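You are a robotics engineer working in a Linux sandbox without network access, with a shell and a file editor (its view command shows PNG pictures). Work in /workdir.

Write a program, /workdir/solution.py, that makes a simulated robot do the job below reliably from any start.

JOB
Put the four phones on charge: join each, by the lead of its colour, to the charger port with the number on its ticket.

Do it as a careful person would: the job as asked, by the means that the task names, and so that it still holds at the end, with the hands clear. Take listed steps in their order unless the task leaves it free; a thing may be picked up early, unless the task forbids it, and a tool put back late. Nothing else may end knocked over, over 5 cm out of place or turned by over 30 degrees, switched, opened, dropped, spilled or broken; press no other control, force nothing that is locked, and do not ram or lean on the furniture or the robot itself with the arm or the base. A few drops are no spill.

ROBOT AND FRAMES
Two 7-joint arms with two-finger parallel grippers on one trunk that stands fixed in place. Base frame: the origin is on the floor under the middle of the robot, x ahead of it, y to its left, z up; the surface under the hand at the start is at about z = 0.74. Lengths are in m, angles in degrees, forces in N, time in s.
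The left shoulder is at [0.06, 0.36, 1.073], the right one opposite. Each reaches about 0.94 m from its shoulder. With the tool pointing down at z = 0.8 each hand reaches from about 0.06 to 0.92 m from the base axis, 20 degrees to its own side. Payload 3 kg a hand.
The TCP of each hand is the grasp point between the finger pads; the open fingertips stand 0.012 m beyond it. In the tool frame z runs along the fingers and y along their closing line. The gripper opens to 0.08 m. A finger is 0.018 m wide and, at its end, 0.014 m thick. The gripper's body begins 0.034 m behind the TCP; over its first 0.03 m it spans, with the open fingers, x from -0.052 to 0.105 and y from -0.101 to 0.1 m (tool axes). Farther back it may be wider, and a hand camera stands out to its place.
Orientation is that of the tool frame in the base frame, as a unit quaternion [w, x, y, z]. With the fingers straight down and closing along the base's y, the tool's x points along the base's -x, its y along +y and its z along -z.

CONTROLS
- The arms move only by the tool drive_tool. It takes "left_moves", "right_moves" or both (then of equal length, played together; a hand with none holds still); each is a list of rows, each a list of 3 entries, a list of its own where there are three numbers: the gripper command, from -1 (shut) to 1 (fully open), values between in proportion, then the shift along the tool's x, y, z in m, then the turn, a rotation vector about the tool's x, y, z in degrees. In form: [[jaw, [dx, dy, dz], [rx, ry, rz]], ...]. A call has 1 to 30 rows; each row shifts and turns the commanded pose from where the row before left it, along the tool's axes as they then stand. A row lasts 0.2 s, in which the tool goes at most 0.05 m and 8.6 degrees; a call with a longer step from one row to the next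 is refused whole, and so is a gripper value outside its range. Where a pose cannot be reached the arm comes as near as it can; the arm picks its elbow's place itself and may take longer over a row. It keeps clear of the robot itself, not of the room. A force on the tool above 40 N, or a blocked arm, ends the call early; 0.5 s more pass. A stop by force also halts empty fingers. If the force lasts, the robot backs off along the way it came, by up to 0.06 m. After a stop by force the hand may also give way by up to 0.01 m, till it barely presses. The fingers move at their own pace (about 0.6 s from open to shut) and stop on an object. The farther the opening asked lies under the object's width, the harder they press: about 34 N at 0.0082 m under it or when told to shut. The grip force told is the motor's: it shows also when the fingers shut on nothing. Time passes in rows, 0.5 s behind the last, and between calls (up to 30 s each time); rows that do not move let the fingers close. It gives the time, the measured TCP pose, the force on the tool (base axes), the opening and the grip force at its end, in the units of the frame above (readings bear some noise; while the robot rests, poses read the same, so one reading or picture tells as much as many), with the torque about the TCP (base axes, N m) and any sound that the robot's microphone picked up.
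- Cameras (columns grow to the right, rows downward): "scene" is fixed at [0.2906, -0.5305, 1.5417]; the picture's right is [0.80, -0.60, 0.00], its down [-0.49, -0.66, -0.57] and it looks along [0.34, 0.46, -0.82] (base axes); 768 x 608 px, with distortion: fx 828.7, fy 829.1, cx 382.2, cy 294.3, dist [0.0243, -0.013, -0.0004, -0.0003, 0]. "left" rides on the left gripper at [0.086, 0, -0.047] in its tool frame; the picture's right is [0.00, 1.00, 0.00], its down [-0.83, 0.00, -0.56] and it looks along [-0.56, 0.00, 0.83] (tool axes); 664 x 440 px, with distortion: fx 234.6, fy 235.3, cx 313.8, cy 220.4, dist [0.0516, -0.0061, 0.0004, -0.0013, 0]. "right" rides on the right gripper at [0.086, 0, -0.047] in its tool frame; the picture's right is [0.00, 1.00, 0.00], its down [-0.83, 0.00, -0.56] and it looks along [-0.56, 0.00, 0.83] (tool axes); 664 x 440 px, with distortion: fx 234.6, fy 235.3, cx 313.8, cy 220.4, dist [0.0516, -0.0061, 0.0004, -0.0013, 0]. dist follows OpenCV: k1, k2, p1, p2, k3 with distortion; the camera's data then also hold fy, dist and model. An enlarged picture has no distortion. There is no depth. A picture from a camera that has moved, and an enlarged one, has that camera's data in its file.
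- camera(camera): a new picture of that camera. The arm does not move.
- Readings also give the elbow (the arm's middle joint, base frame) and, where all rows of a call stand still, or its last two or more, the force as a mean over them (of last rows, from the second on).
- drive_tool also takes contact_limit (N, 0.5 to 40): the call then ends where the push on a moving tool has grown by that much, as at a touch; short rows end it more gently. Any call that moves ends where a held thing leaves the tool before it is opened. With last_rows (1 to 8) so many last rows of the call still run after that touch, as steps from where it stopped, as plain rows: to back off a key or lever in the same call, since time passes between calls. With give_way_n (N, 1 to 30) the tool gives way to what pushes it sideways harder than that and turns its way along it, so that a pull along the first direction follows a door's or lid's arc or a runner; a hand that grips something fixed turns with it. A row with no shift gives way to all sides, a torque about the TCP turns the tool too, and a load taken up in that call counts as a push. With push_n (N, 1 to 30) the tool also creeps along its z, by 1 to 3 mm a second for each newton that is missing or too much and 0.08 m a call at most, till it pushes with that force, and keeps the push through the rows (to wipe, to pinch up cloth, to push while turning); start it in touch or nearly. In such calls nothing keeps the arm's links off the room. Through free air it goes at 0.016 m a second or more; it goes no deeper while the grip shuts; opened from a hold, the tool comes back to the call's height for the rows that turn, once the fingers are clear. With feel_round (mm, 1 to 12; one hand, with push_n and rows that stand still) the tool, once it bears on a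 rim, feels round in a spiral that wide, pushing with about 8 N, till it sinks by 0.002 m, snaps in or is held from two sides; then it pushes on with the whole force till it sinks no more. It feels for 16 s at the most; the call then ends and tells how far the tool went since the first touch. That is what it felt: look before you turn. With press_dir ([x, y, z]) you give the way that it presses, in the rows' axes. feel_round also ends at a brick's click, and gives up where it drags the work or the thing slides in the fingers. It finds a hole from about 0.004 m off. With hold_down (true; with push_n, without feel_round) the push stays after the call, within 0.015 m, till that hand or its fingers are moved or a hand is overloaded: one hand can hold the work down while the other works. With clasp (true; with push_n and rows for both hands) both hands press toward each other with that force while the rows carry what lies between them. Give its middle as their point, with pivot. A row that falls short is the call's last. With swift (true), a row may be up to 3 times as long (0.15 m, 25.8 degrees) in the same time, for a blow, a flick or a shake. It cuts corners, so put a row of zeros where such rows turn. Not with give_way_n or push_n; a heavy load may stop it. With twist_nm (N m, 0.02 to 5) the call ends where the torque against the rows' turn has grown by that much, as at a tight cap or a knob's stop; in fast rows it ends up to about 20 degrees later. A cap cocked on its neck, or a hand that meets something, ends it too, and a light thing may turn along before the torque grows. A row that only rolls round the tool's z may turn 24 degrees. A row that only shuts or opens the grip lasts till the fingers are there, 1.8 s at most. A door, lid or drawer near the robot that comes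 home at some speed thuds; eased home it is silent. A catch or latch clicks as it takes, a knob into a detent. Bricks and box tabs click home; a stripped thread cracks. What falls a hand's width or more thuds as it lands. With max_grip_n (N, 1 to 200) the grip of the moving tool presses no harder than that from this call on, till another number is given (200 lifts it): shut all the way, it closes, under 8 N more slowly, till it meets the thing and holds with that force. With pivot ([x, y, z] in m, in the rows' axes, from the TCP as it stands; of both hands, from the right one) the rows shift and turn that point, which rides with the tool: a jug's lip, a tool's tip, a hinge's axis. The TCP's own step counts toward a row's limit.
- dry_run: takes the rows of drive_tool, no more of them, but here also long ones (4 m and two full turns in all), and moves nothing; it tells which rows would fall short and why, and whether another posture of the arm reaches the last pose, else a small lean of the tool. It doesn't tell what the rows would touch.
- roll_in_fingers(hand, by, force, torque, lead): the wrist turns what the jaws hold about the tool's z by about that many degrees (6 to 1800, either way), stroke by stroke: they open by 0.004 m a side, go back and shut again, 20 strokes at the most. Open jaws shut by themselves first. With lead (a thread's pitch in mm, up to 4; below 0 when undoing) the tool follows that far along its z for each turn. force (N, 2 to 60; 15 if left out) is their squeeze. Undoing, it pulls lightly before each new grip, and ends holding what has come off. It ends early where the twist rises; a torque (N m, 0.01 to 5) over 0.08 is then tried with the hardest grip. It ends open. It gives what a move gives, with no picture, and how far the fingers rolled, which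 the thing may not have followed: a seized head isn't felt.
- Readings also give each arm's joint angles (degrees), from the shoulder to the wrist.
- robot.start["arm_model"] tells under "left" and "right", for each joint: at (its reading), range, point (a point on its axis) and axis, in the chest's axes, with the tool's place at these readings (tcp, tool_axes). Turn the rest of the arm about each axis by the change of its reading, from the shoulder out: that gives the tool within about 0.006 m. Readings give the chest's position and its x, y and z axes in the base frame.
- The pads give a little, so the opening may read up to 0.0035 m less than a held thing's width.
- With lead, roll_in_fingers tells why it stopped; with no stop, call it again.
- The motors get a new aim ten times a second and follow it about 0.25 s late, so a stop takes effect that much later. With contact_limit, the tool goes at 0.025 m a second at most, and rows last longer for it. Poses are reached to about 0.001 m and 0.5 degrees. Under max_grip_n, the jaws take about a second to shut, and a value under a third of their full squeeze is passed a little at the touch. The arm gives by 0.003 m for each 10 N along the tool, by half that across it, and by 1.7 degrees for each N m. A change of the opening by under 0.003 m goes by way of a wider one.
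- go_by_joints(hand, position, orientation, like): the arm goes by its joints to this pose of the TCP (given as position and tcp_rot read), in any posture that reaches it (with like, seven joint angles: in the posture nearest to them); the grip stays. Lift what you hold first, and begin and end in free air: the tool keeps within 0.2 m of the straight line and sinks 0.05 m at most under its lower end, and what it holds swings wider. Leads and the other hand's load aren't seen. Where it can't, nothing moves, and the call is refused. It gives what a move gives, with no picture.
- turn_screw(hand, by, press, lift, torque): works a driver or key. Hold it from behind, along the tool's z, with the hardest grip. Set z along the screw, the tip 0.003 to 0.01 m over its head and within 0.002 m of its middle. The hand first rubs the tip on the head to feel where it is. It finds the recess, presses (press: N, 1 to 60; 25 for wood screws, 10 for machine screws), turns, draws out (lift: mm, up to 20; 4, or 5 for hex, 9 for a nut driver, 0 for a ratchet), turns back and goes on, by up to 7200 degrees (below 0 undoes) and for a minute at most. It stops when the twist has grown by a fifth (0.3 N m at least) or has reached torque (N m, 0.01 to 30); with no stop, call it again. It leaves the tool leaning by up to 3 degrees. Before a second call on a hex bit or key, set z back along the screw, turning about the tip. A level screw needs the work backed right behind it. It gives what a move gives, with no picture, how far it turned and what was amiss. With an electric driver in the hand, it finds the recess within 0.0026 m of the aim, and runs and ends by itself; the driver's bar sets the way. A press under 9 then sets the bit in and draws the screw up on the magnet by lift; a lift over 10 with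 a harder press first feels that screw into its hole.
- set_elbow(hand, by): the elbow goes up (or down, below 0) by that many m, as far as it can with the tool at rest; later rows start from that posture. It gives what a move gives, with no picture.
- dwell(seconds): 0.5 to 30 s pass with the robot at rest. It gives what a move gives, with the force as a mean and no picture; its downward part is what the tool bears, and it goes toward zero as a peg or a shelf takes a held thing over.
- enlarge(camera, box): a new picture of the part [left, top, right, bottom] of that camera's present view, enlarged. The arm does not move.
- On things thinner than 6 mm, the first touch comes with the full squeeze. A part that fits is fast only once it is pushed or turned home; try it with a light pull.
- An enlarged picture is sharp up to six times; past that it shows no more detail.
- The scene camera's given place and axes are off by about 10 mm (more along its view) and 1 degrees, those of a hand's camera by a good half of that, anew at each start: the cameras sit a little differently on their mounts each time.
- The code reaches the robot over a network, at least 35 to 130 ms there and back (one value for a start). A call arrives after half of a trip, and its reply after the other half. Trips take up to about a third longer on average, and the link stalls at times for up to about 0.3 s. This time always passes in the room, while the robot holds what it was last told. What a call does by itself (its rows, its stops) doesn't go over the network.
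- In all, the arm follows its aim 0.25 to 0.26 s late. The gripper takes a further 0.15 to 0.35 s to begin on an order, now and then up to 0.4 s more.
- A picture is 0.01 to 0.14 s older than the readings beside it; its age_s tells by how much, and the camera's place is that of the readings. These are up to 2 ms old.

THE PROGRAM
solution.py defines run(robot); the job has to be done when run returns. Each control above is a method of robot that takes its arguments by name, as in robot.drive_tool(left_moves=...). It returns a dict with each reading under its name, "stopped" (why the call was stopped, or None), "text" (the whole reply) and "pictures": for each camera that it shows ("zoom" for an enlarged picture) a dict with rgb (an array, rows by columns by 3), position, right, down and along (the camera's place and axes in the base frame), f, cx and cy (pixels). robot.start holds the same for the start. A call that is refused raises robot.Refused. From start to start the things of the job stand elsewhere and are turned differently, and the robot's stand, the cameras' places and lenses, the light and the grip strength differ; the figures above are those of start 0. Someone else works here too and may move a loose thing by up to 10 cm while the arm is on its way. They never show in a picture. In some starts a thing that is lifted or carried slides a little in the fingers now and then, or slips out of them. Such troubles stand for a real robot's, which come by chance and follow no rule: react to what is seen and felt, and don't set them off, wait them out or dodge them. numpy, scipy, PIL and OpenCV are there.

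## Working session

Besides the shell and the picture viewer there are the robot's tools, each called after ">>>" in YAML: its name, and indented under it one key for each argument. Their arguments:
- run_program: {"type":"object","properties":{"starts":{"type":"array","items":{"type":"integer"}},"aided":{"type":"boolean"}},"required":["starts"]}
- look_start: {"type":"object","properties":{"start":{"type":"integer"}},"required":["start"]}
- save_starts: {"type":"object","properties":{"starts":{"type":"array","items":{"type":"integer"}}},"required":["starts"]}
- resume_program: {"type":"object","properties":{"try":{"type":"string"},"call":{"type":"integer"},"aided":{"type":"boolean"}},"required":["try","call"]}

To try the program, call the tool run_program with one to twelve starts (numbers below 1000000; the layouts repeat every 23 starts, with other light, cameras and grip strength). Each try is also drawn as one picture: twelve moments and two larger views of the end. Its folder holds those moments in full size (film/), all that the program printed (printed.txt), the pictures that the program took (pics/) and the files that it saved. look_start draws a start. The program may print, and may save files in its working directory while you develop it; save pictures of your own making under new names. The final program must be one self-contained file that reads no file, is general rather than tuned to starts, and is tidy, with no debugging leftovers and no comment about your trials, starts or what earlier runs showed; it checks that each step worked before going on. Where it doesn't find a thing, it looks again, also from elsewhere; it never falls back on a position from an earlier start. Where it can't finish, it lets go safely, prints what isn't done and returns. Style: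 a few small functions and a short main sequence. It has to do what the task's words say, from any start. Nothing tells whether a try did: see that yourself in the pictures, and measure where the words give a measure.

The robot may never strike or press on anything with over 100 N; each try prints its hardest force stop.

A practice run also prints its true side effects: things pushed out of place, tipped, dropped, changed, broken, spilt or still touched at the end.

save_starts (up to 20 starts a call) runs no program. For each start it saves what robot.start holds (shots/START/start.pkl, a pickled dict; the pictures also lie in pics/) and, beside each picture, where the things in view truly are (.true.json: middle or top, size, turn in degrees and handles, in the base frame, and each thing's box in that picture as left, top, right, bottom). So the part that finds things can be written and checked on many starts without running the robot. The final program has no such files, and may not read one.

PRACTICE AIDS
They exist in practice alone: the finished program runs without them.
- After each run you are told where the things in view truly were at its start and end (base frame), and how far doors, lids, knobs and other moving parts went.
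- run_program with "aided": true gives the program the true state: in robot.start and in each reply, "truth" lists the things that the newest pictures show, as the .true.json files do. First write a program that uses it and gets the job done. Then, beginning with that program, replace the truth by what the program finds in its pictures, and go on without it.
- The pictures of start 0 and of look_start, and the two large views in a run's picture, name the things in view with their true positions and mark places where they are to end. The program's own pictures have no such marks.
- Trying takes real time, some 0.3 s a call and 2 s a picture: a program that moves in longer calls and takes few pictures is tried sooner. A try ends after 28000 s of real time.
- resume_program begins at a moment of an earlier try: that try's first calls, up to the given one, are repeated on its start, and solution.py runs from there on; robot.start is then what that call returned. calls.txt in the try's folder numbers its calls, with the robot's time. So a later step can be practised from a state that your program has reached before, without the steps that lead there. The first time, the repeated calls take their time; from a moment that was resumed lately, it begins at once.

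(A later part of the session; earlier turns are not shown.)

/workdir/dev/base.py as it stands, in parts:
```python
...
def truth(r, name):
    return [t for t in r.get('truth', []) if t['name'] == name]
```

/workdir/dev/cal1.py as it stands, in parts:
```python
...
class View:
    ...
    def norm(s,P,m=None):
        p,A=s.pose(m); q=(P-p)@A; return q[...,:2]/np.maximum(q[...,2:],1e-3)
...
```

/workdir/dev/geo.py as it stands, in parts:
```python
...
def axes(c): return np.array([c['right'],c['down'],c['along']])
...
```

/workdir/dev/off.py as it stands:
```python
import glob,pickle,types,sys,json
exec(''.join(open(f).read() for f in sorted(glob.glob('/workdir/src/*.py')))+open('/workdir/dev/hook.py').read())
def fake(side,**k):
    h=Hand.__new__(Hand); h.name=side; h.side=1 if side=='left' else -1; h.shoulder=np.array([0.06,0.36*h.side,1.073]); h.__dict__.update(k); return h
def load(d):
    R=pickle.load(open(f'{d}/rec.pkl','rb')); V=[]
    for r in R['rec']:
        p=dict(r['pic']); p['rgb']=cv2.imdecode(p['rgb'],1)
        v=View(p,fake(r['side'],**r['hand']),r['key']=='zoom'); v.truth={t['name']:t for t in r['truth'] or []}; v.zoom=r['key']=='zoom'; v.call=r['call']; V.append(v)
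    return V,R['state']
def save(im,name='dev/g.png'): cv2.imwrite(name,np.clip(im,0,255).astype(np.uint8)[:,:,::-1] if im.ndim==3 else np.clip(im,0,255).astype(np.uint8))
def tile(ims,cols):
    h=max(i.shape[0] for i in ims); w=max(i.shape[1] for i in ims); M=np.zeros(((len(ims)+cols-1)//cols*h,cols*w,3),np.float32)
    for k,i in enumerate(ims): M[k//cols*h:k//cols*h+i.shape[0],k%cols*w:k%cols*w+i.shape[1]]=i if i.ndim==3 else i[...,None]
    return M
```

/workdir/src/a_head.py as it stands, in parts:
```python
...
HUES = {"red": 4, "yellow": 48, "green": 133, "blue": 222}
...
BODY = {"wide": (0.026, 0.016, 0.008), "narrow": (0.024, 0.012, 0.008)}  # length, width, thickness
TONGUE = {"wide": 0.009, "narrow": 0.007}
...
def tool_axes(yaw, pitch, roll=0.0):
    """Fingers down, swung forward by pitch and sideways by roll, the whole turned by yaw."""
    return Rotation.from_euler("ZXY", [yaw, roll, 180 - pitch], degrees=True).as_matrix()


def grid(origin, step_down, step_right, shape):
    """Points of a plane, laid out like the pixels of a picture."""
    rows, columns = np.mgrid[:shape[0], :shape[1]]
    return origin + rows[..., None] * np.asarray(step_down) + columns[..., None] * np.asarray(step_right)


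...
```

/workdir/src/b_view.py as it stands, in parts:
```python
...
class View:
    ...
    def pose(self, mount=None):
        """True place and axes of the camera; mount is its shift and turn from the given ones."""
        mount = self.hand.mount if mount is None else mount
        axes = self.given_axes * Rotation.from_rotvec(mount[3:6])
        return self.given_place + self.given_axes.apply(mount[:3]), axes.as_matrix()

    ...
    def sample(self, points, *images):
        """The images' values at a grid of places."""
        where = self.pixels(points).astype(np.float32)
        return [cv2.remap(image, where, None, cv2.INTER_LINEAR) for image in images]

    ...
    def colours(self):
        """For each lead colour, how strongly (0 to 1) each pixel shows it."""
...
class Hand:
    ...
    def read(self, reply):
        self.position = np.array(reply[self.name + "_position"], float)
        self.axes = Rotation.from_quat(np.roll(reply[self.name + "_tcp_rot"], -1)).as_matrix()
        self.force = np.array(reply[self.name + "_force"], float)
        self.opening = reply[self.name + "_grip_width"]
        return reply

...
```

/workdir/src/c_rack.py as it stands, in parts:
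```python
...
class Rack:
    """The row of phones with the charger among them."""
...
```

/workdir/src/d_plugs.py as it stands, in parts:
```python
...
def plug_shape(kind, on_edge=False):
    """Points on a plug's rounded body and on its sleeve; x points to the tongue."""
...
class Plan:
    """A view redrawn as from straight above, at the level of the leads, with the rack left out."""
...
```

View /workdir/dev/g2.png

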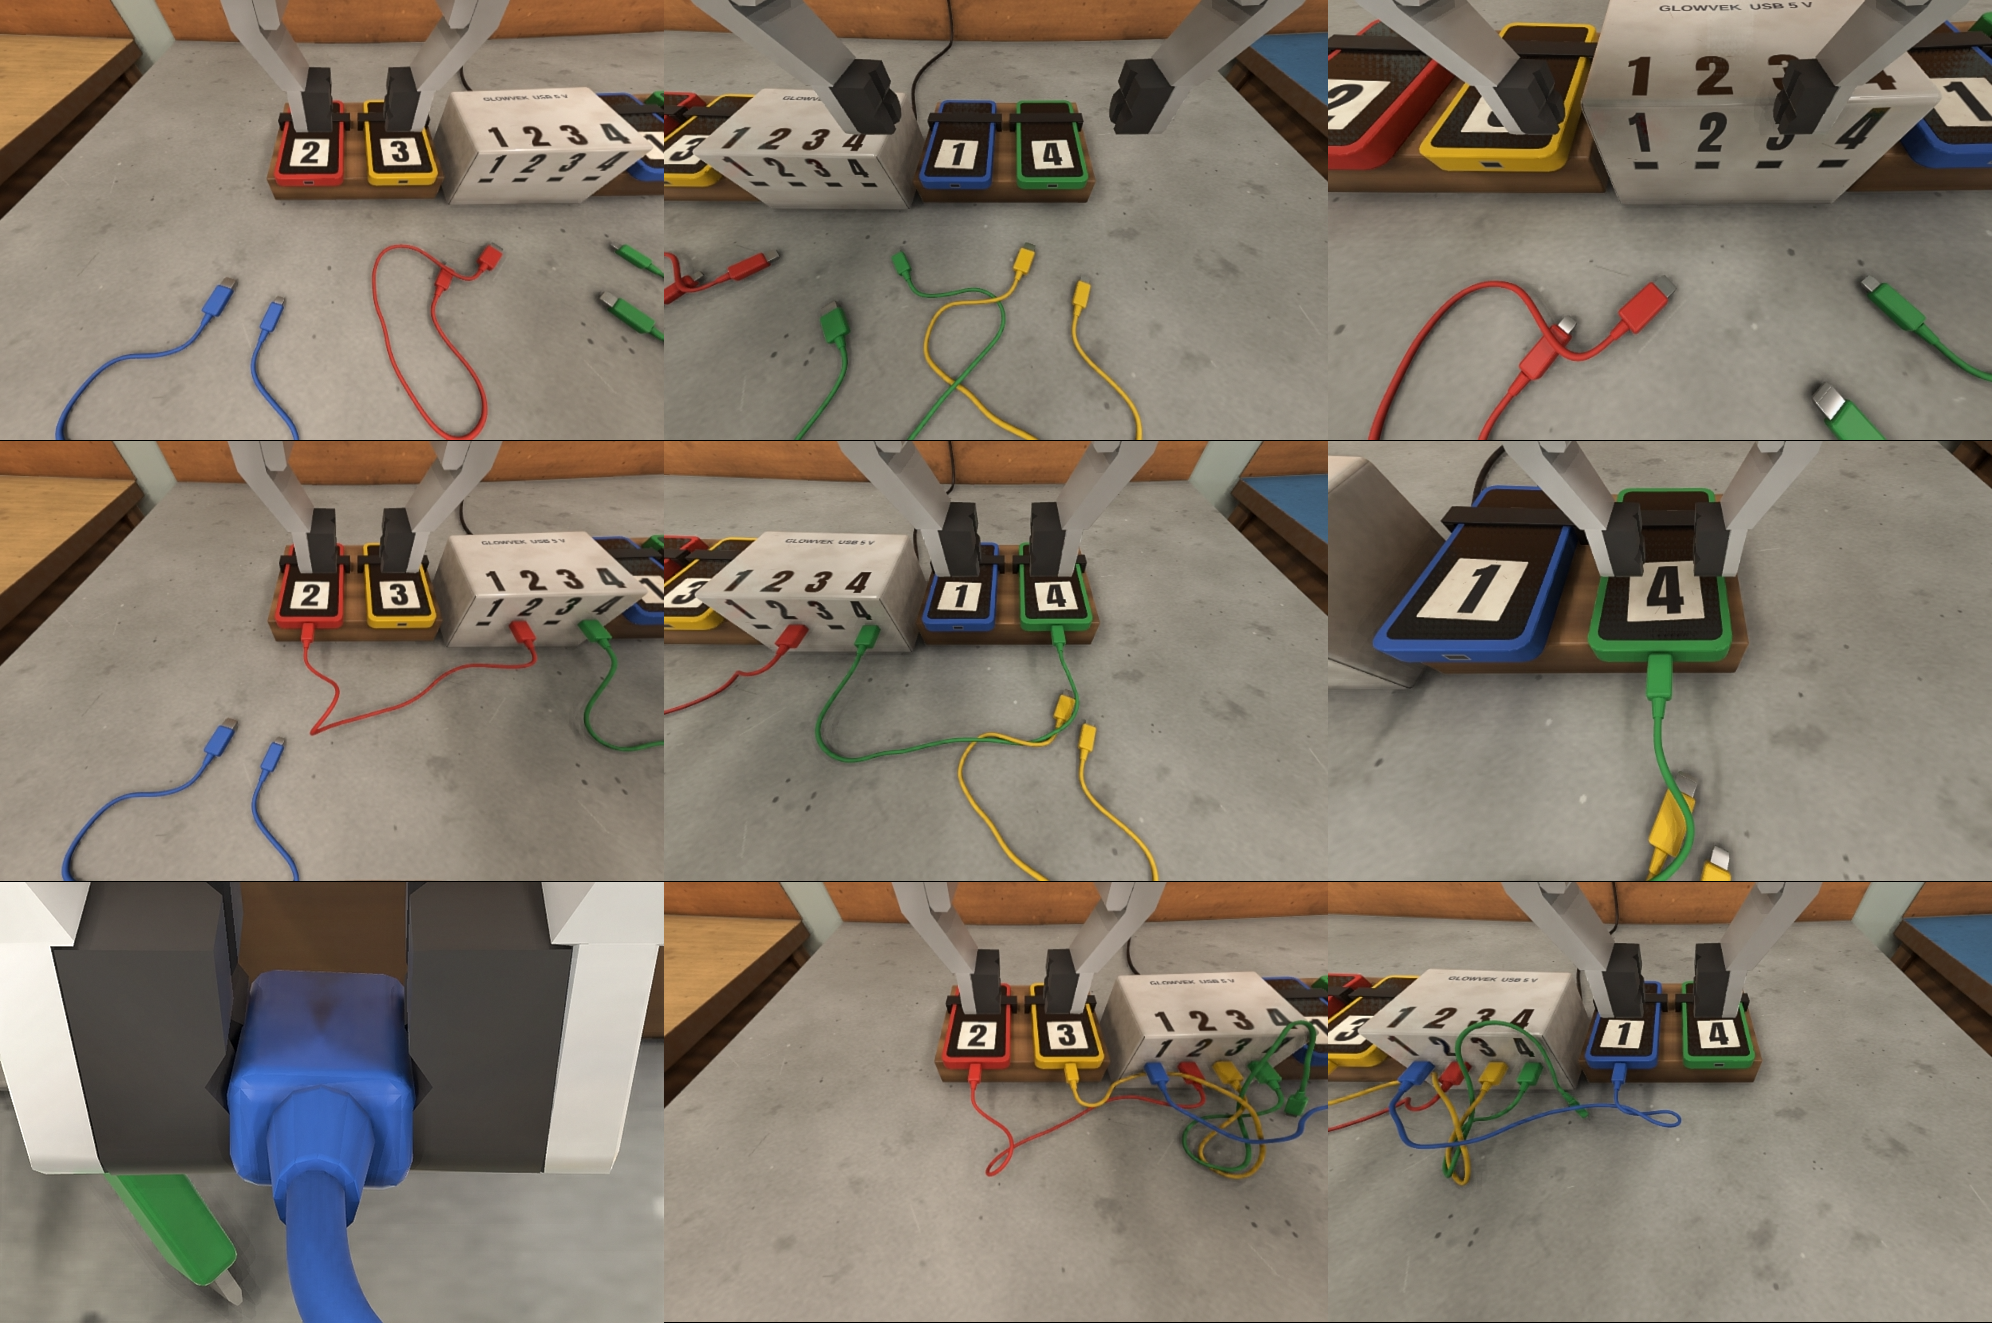

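```bash
cd /workdir && sed -n '1,3p;86,135p' runs/011_start0/calls.txt | cut -c1-150; awk '{print $0}' runs/011_start0/calls.txt | wc -l; ls -la --time-style=full-iso runs/011_start0 | awk '{print $7,$9}' | head -30
```

```text
1 1.2 s drive_tool
2 2.4 s dwell
3 2.5 s camera
86 132.2 s drive_tool
87 135.0 s drive_tool
88 136.1 s dwell
89 136.2 s camera
90 140.3 s drive_tool
91 141.8 s drive_tool
92 142.6 s drive_tool
93 143.4 s drive_tool
94 144.3 s drive_tool
95 145.1 s drive_tool
96 146.0 s drive_tool
97 147.0 s drive_tool
98 148.8 s drive_tool
99 151.7 s drive_tool
100 152.8 s dwell
101 152.9 s enlarge
102 155.4 s drive_tool
103 157.2 s drive_tool
104 158.7 s drive_tool
105 159.9 s drive_tool
106 162.2 s drive_tool
107 164.6 s drive_tool
108 165.8 s dwell
109 165.9 s camera
110 167.8 s drive_tool
111 168.9 s dwell
112 169.0 s camera
113 172.3 s drive_tool
114 174.3 s drive_tool
115 175.4 s dwell
116 175.6 s camera
117 178.9 s drive_tool
118 180.3 s drive_tool
119 181.2 s drive_tool
120 182.0 s drive_tool
121 182.8 s drive_tool
122 184.1 s drive_tool
123 185.9 s drive_tool
124 188.9 s drive_tool
125 190.0 s dwell
126 190.2 s enlarge
127 192.1 s drive_tool
128 193.3 s drive_tool
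129 194.1 s drive_tool
130 195.0 s drive_tool
131 195.8 s drive_tool
132 196.7 s drive_tool
133 199.9 s drive_tool
134 201.3 s drive_tool
135 202.8 s drive_tool
459
 
17:11:30.293637636 .
16:58:56.337671108 ..
00:00:00.000000000 calls.txt
17:11:30.165637642 film
00:00:00.000000000 film.png
17:01:56.317663118 fit_025.jpg
17:02:51.880206630 fit_029.jpg
17:03:41.891747532 fit_033.jpg
17:04:20.847897169 fit_037.jpg
17:04:55.722715551 fit_041.jpg
17:05:28.442918920 fit_045.jpg
17:06:15.384844092 fit_049.jpg
17:07:31.049910797 fit_056.jpg
17:08:13.329364208 fit_060.jpg
17:09:23.390636284 fit_067.jpg
17:09:27.677643080 fit_068.jpg
17:09:32.124011191 fit_069.jpg
17:10:17.261252131 fit_073.jpg
17:10:20.794480454 fit_074.jpg
17:10:24.990140380 fit_075.jpg
17:10:54.239035726 fit_079.jpg
17:10:58.126036954 fit_080.jpg
17:11:12.073638445 log.txt
17:11:11.982470393 pics
16:58:57.557186959 printed.txt
17:11:14.677638330 rec.pkl
16:58:56.346288285 solution.py
```

```bash
cd /workdir && cat > dev/t2.py <<'E'
exec(open('dev/off.py').read())
V,S=load('runs/011_start0')
Z=[v for v in V if v.zoom]
names=['red','red','red','red','green','green','yellow','yellow','blue']+['blue']*8
ims=[]
for v,c in zip(Z,names):
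    rgb=cv2.GaussianBlur(v.rgb/v.hand.grey,(0,0),1.0)
    h,s,val=cv2.split(cv2.cvtColor(rgb,cv2.COLOR_RGB2HSV))
    near=abs((h-HUES[c]+180)%360-180)
    L=np.log(rgb+0.08)
    g=np.sqrt((cv2.Sobel(L,-1,1,0)**2+cv2.Sobel(L,-1,0,1)**2).sum(2))/8
    im=np.dstack([np.clip(1-near/60,0,1)*255,s*255,np.clip(g/0.1,0,1)*255])
    ims+= [cv2.resize(v.rgb[40:400,200:470],None,fx=.7,fy=.7),cv2.resize(im[40:400,200:470],None,fx=.7,fy=.7)]
save(tile(ims,10),'dev/g2.png')
E
python dev/t2.py
```

```text
(no output)
```

View /workdir/dev/g2.png

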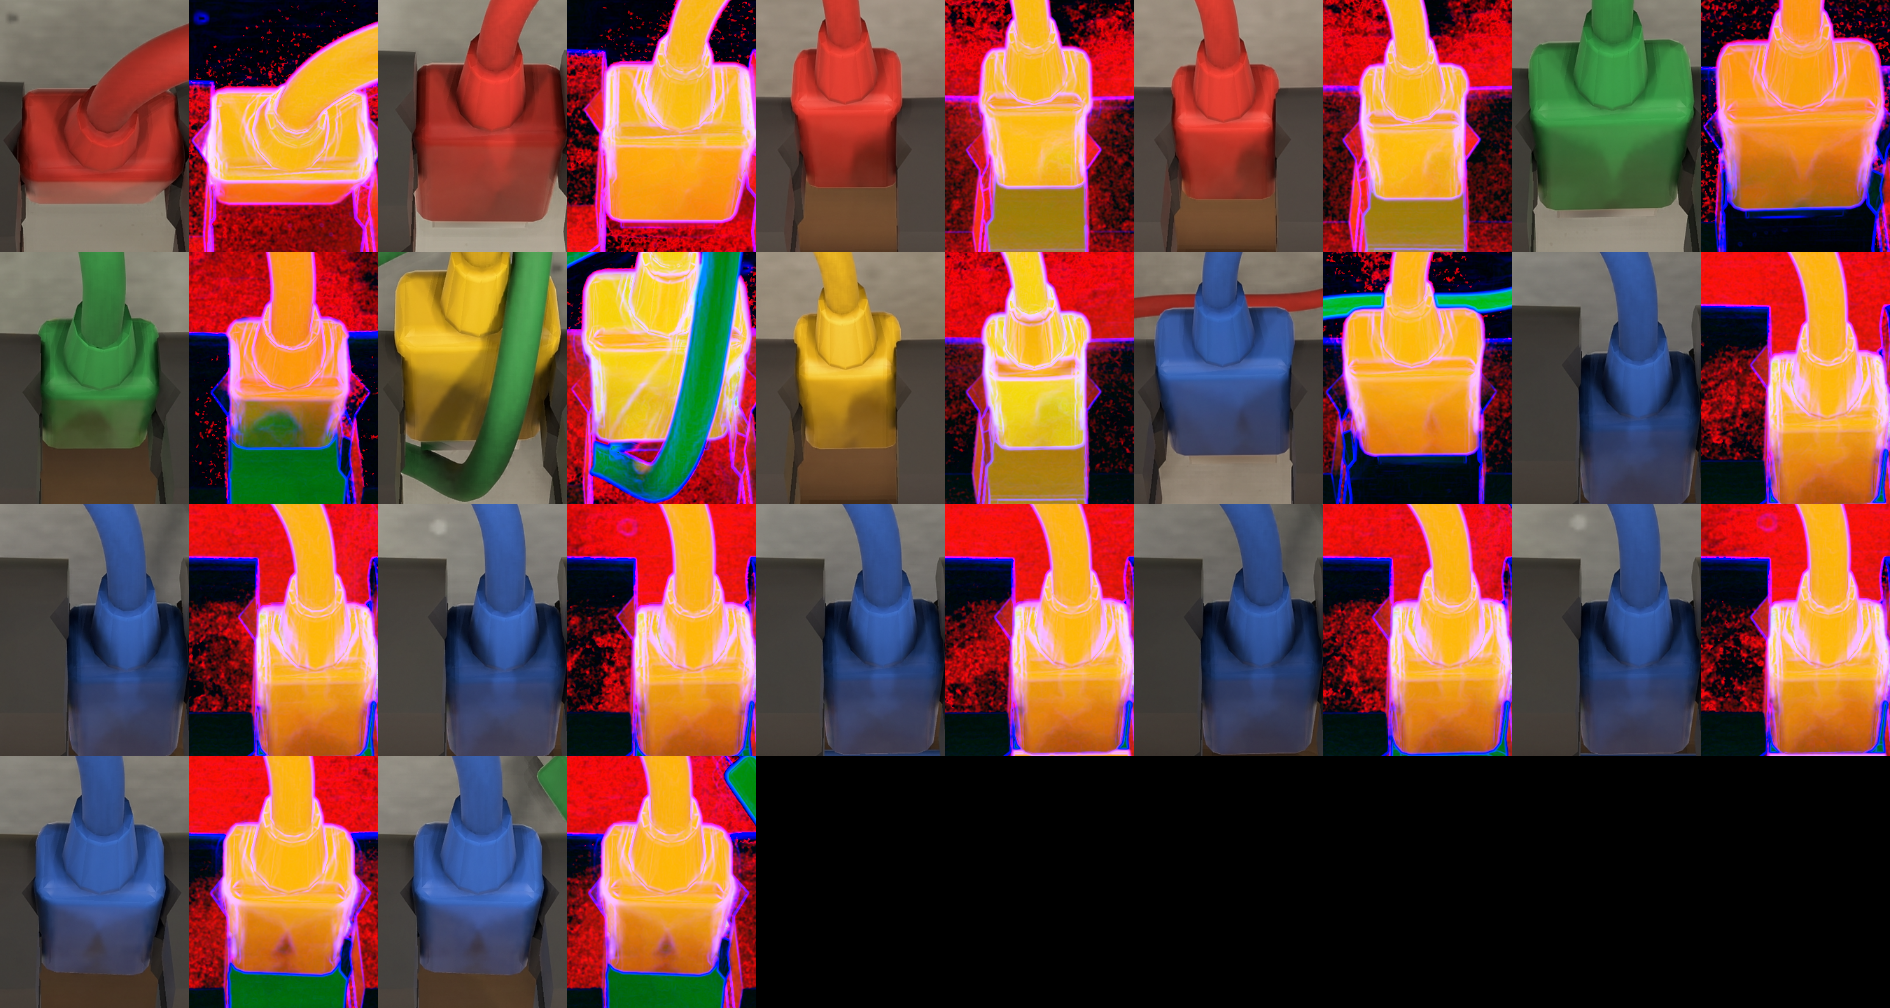

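```bash
cd /workdir && cat > dev/t3.py <<'E'
exec(open('dev/off.py').read())
V,S=load('runs/011_start0')
Z=[v for v in V if v.zoom]
names=['red','red','red','red','green','green','yellow','yellow','blue']+['blue']*8
kinds='w w n n w n w n w n n n n n n n n'.split()
pri=[(-2.98,12.53,18),(-7.03,11.58,10),(-.28,10.39,10)]+[(-3.24,10.9,10)]*2+[(-2.98,12.53,18),(-.28,10.39,10)]+[(-3.24,10.9,10)]*2+[(-6.58,11.5,10)]*6+[(-.28,10.39,10)]*2
def see_hold(hand, view, colour, kind, hold):
    x,z,lean=hold
    half=0.37*BODY[kind][1]
    points=grid(np.array([x-0.04,-half,z]),[0.0001,0,0],[0,half/10,0],(800,21))
    own,=view.sample(hand.position+points@hand.axes.T, cv2.GaussianBlur(view.colours[colour],(0,0),1.0))
    full=np.concatenate([[0],(own>0.15).mean(1)>0.9,[0]])
    runs=np.flatnonzero(np.diff(full)).reshape(-1,2)
    ends=points[runs[np.diff(runs).argmax()]-[0,1],10]
    eye=(view.pose()[0]-hand.position)@hand.axes
    def slopes(p): return np.arctan2(p[:,0]-eye[0],p[:,2]-eye[2])
    body=plug_shape(kind)[0]
    def misfit(h):
        s=slopes([h[0],0,h[1]]+body@tool_axes(0,h[2]))
        return np.append((np.array([s.min(),s.max()])-slopes(ends))/0.002,(h-hold)/[0.0015,0.003,10])
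    f=least_squares(misfit,hold,x_scale=[.001,.001,3])
    return f.x,2*f.cost
for v,c,k,p in zip(Z,names,kinds,pri):
    k={'w':'wide','n':'narrow'}[k]; h=v.hand
    t=v.truth[f'{k} {c} plug']; T=(np.array(t['centre'])-h.position)@h.axes; L=90-t['tilt']-12
    if k=='narrow': T=T+np.array([.001,0,0])@tool_axes(0,L)
    x,cost=see_hold(h,v,c,k,np.array([p[0]/1000,p[1]/1000,p[2]]))
    tip=lambda o,l: o+np.array([BODY[k][0]/2+TONGUE[k],0,0])@tool_axes(0,l)
    e=(tip(np.array([x[0],0,x[1]]),x[2])-tip(T,L))@tool_axes(0,L).T*1000
    print(c,k,x*[1000,1000,1],'true',T[[0,2]]*1000,L,'tip err',e[[0,2]].round(1),round(cost,1))
E
python dev/t3.py
```

```text
red wide [-3.3546 10.4918 23.9289] true [-4.4476 10.2985] 25 tip err [-0.9 -0.2] 0.9
red wide [-7.301   9.8049 10.1943] true [-9.5936 11.0551] 10 tip err [-2.5  0.8] 0.4
red narrow [ 0.0153 12.1146 10.289 ] true [ 0.8838 12.7223] 10 tip err [0.7 0.7] 0.4
red narrow [-3.2873 10.6711 10.8027] true [-2.7908 11.2404] 10 tip err [0.4 0.4] 0.0
green wide [-3.137  11.5003  9.6736] true [-2.2684 10.1481] 10 tip err [ 1.1 -1.1] 0.0
green narrow [-2.8091 14.0384 28.6451] true [-2.6048 11.4077] 18 tip err [ 0.7 -5.9] 1.4Traceback (most recent call last):
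  File "/workdir/dev/t3.py", line 27, in <module>
    x,cost=see_hold(h,v,c,k,np.array([p[0]/1000,p[1]/1000,p[2]]))
           ~~~~~~~~^^^^^^^^^^^^^^^^^^^^^^^^^^^^^^^^^^^^^^^^^^^^^^
  File "/workdir/dev/t3.py", line 14, in see_hold
    ends=points[runs[np.diff(runs).argmax()]-[0,1],10]
                     ~~~~~~~~~~~~~~~~~~~~^^
ValueError: attempt to get argmax of an empty sequence
```

```bash
cd /workdir && python - <<'E'
s=open('dev/t3.py').read()
a=s.index("    own,=view"); b=s.index("    eye=")
s=s[:a]+'''    own,rgb=view.sample(hand.position+points@hand.axes.T, cv2.GaussianBlur(view.colours[colour],(0,0),1.0), view.rgb)
    cover=(own>0.15).mean(1)
    runs=np.flatnonzero(np.diff(np.concatenate([[0],cover>0.9,[0]]))).reshape(-1,2)
    if not len(runs): return hold,99
    first,near=runs[np.diff(runs).argmax()]
    far=np.flatnonzero(cover[:first+1]<0.5).max(initial=0)
    profile=np.log(np.median(rgb,axis=1)+20)
    step=np.linalg.norm(np.roll(profile,3,0)-np.roll(profile,-3,0),axis=1)
    rows=np.arange(3,len(step)-3)
    far=rows[np.argmax(step[rows]*np.exp(-((rows-far+10)/50)**2))]
    ends=points[[far,near-1],10]
'''+s[b:]
open('dev/t3.py','w').write(s)
E
python dev/t3.py
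```

```text
red wide [-3.3577 10.4665 23.8029] true [-4.4476 10.2985] 25 tip err [-0.9 -0.2] 0.9
red wide [-7.3028  9.7831 10.0782] true [-9.5936 11.0551] 10 tip err [-2.5  0.8] 0.4
red narrow [ 0.0259 12.222  10.9387] true [ 0.8838 12.7223] 10 tip err [0.8 0.3] 0.4
red narrow [-3.2802 10.7459 11.2458] true [-2.7908 11.2404] 10 tip err [0.4 0.2] 0.0
green wide [-3.1413 11.4521  9.4089] true [-2.2684 10.1481] 10 tip err [ 1.1 -0.9] 0.0
green narrow [-3.0449 12.187  18.809 ] true [-2.6048 11.4077] 18 tip err [ 0.7 -0.9] 0.0
yellow wide [-0.28 10.39 10.  ] true [-0.4635 12.6834] 11 tip err [-0.6  2.6] 99
yellow narrow [-3.2124 11.152  11.174 ] true [-3.3316 11.6363] 10 tip err [-0.2  0.1] 0.0
blue wide [-3.249  10.7876  9.2178] true [-3.0831 11.9228] 10 tip err [-0.   1.4] 0.0
blue narrow [-7.3455  5.1008  2.1654] true [-9.8769  7.3407] 7 tip err [-2.9  3.5] 5.4
blue narrow [-7.3281  5.176   1.8676] true [-10.1977   7.8863] 7 tip err [-3.3  4. ] 5.4
blue narrow [-7.3038  5.3463  1.8072] true [-9.7625  7.2631] 7 tip err [-2.8  3.3] 5.1
blue narrow [-7.2772  6.0496  5.1755] true [-9.171   7.0091] 8 tip err [-2.   1.6] 3.8
blue narrow [-7.275   6.5732  9.7234] true [-8.989   7.0342] 8 tip err [-1.8 -0.4] 2.9
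blue narrow [-7.308  5.133  0.486] true [-9.4272  7.6566] 8 tip err [-2.6  4.7] 5.7
blue narrow [-0.5616  8.9365 13.7922] true [-1.1367  8.8568] 12 tip err [-0.6 -0.8] 0.4
blue narrow [-0.5537  8.9724 13.6171] true [-1.0461  8.697 ] 13 tip err [-0.4 -0.6] 0.4
```

```bash
cd /workdir && cat > dev/t4.py <<'E'
exec(open('dev/off.py').read())
V,S=load('runs/011_start0')
rack=Rack(**S['rack']); rack.seated=set()
print(rack)
ims=[]
for i in (21,22,45,46):
    v=V[i]
    p=Plan(v,rack,v.hand.position+[0.03,0,0],(0.2,0.34),0.001)
    pts=grid(p.origin,[.001,0,0],[0,.001,0],p.seen.shape)
    ims.append(v.sample(pts,v.rgb)[0][::-1,::-1]*(0.5+0.5*p.seen[::-1,::-1,None]))
    if i==21:
        m=(p.colours['red']>0.5).astype(np.uint8)
        cs,_=cv2.findContours(m,cv2.RETR_LIST,cv2.CHAIN_APPROX_NONE)
        print([cv2.arcLength(cv2.approxPolyDP(c,1.0,True),True)/2 for c in cs])
save(tile(ims,2),'dev/g2.png')
print(V[21].truth['red charging lead'])
E
python dev/t4.py; grep -E "close|grasp|down|gripped|lay" runs/011_start0/log.txt | sed -E 's/array//g; s/np.float(32|64)//g; s/([0-9]\.[0-9]{3})[0-9]+/\1/g' | sed -n '26,31p' | cut -c1-260
```

```text
Rack(middle=array([ 0.7596, -0.0403,  0.786 ]), yaw=np.float64(-0.028619507135605977), phones={'red': array([0.7595, 0.2066, 0.7869]), 'yellow': array([0.7597, 0.1025, 0.7868]), 'green': array([ 0.7593, -0.2874,  0.7855]), 'blue': array([ 0.7595, -0.1833,  0.7853])}, slots={'red': 1, 'yellow': 2, 'green': 3, 'blue': 0}, seated=set())
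[194.4096496105194, 279.6663250923157]
{'name': 'red charging lead', 'centre': [0.629, 0.095, 0.744], 'corners': [[0.673, 0.029, 0.748], [0.698, 0.122, 0.744], [0.587, 0.124, 0.742], [0.551, 0.073, 0.742]], 'top_z': 0.75}
[199 292s p40] down [0.033 1.194 0.319] [0.6 0.7 0.7]
[200 293s p40] gripped 0.015 [ 0.1 0.3 -0.3]
[220 323s p44] close Plug(colour='green', kind='narrow', place=([ 0.69 , -0.130, 0.743]), yaw=(39.0), misfit=(0.085), on_edge=False) [0.09, 0.31] ('TRUE', ([-1. , -0.6 , 0.799]), (0.0), 90, [0.74, 0.748])
[220 323s p44] grasp right 2 Grasp(position=([ 0.684, -0.134, 0.754]), angles=((39.0), 18, 0), opening=(0.02), offset=([-0.003 , 0. , 0.012]), square=True)
[224 329s p44] down [0.513 0.221 0.306] [-0.3 0.7 -0.5]
[225 330s p44] gripped 0.011 [ 0.4 -0.7 -0.2]
```

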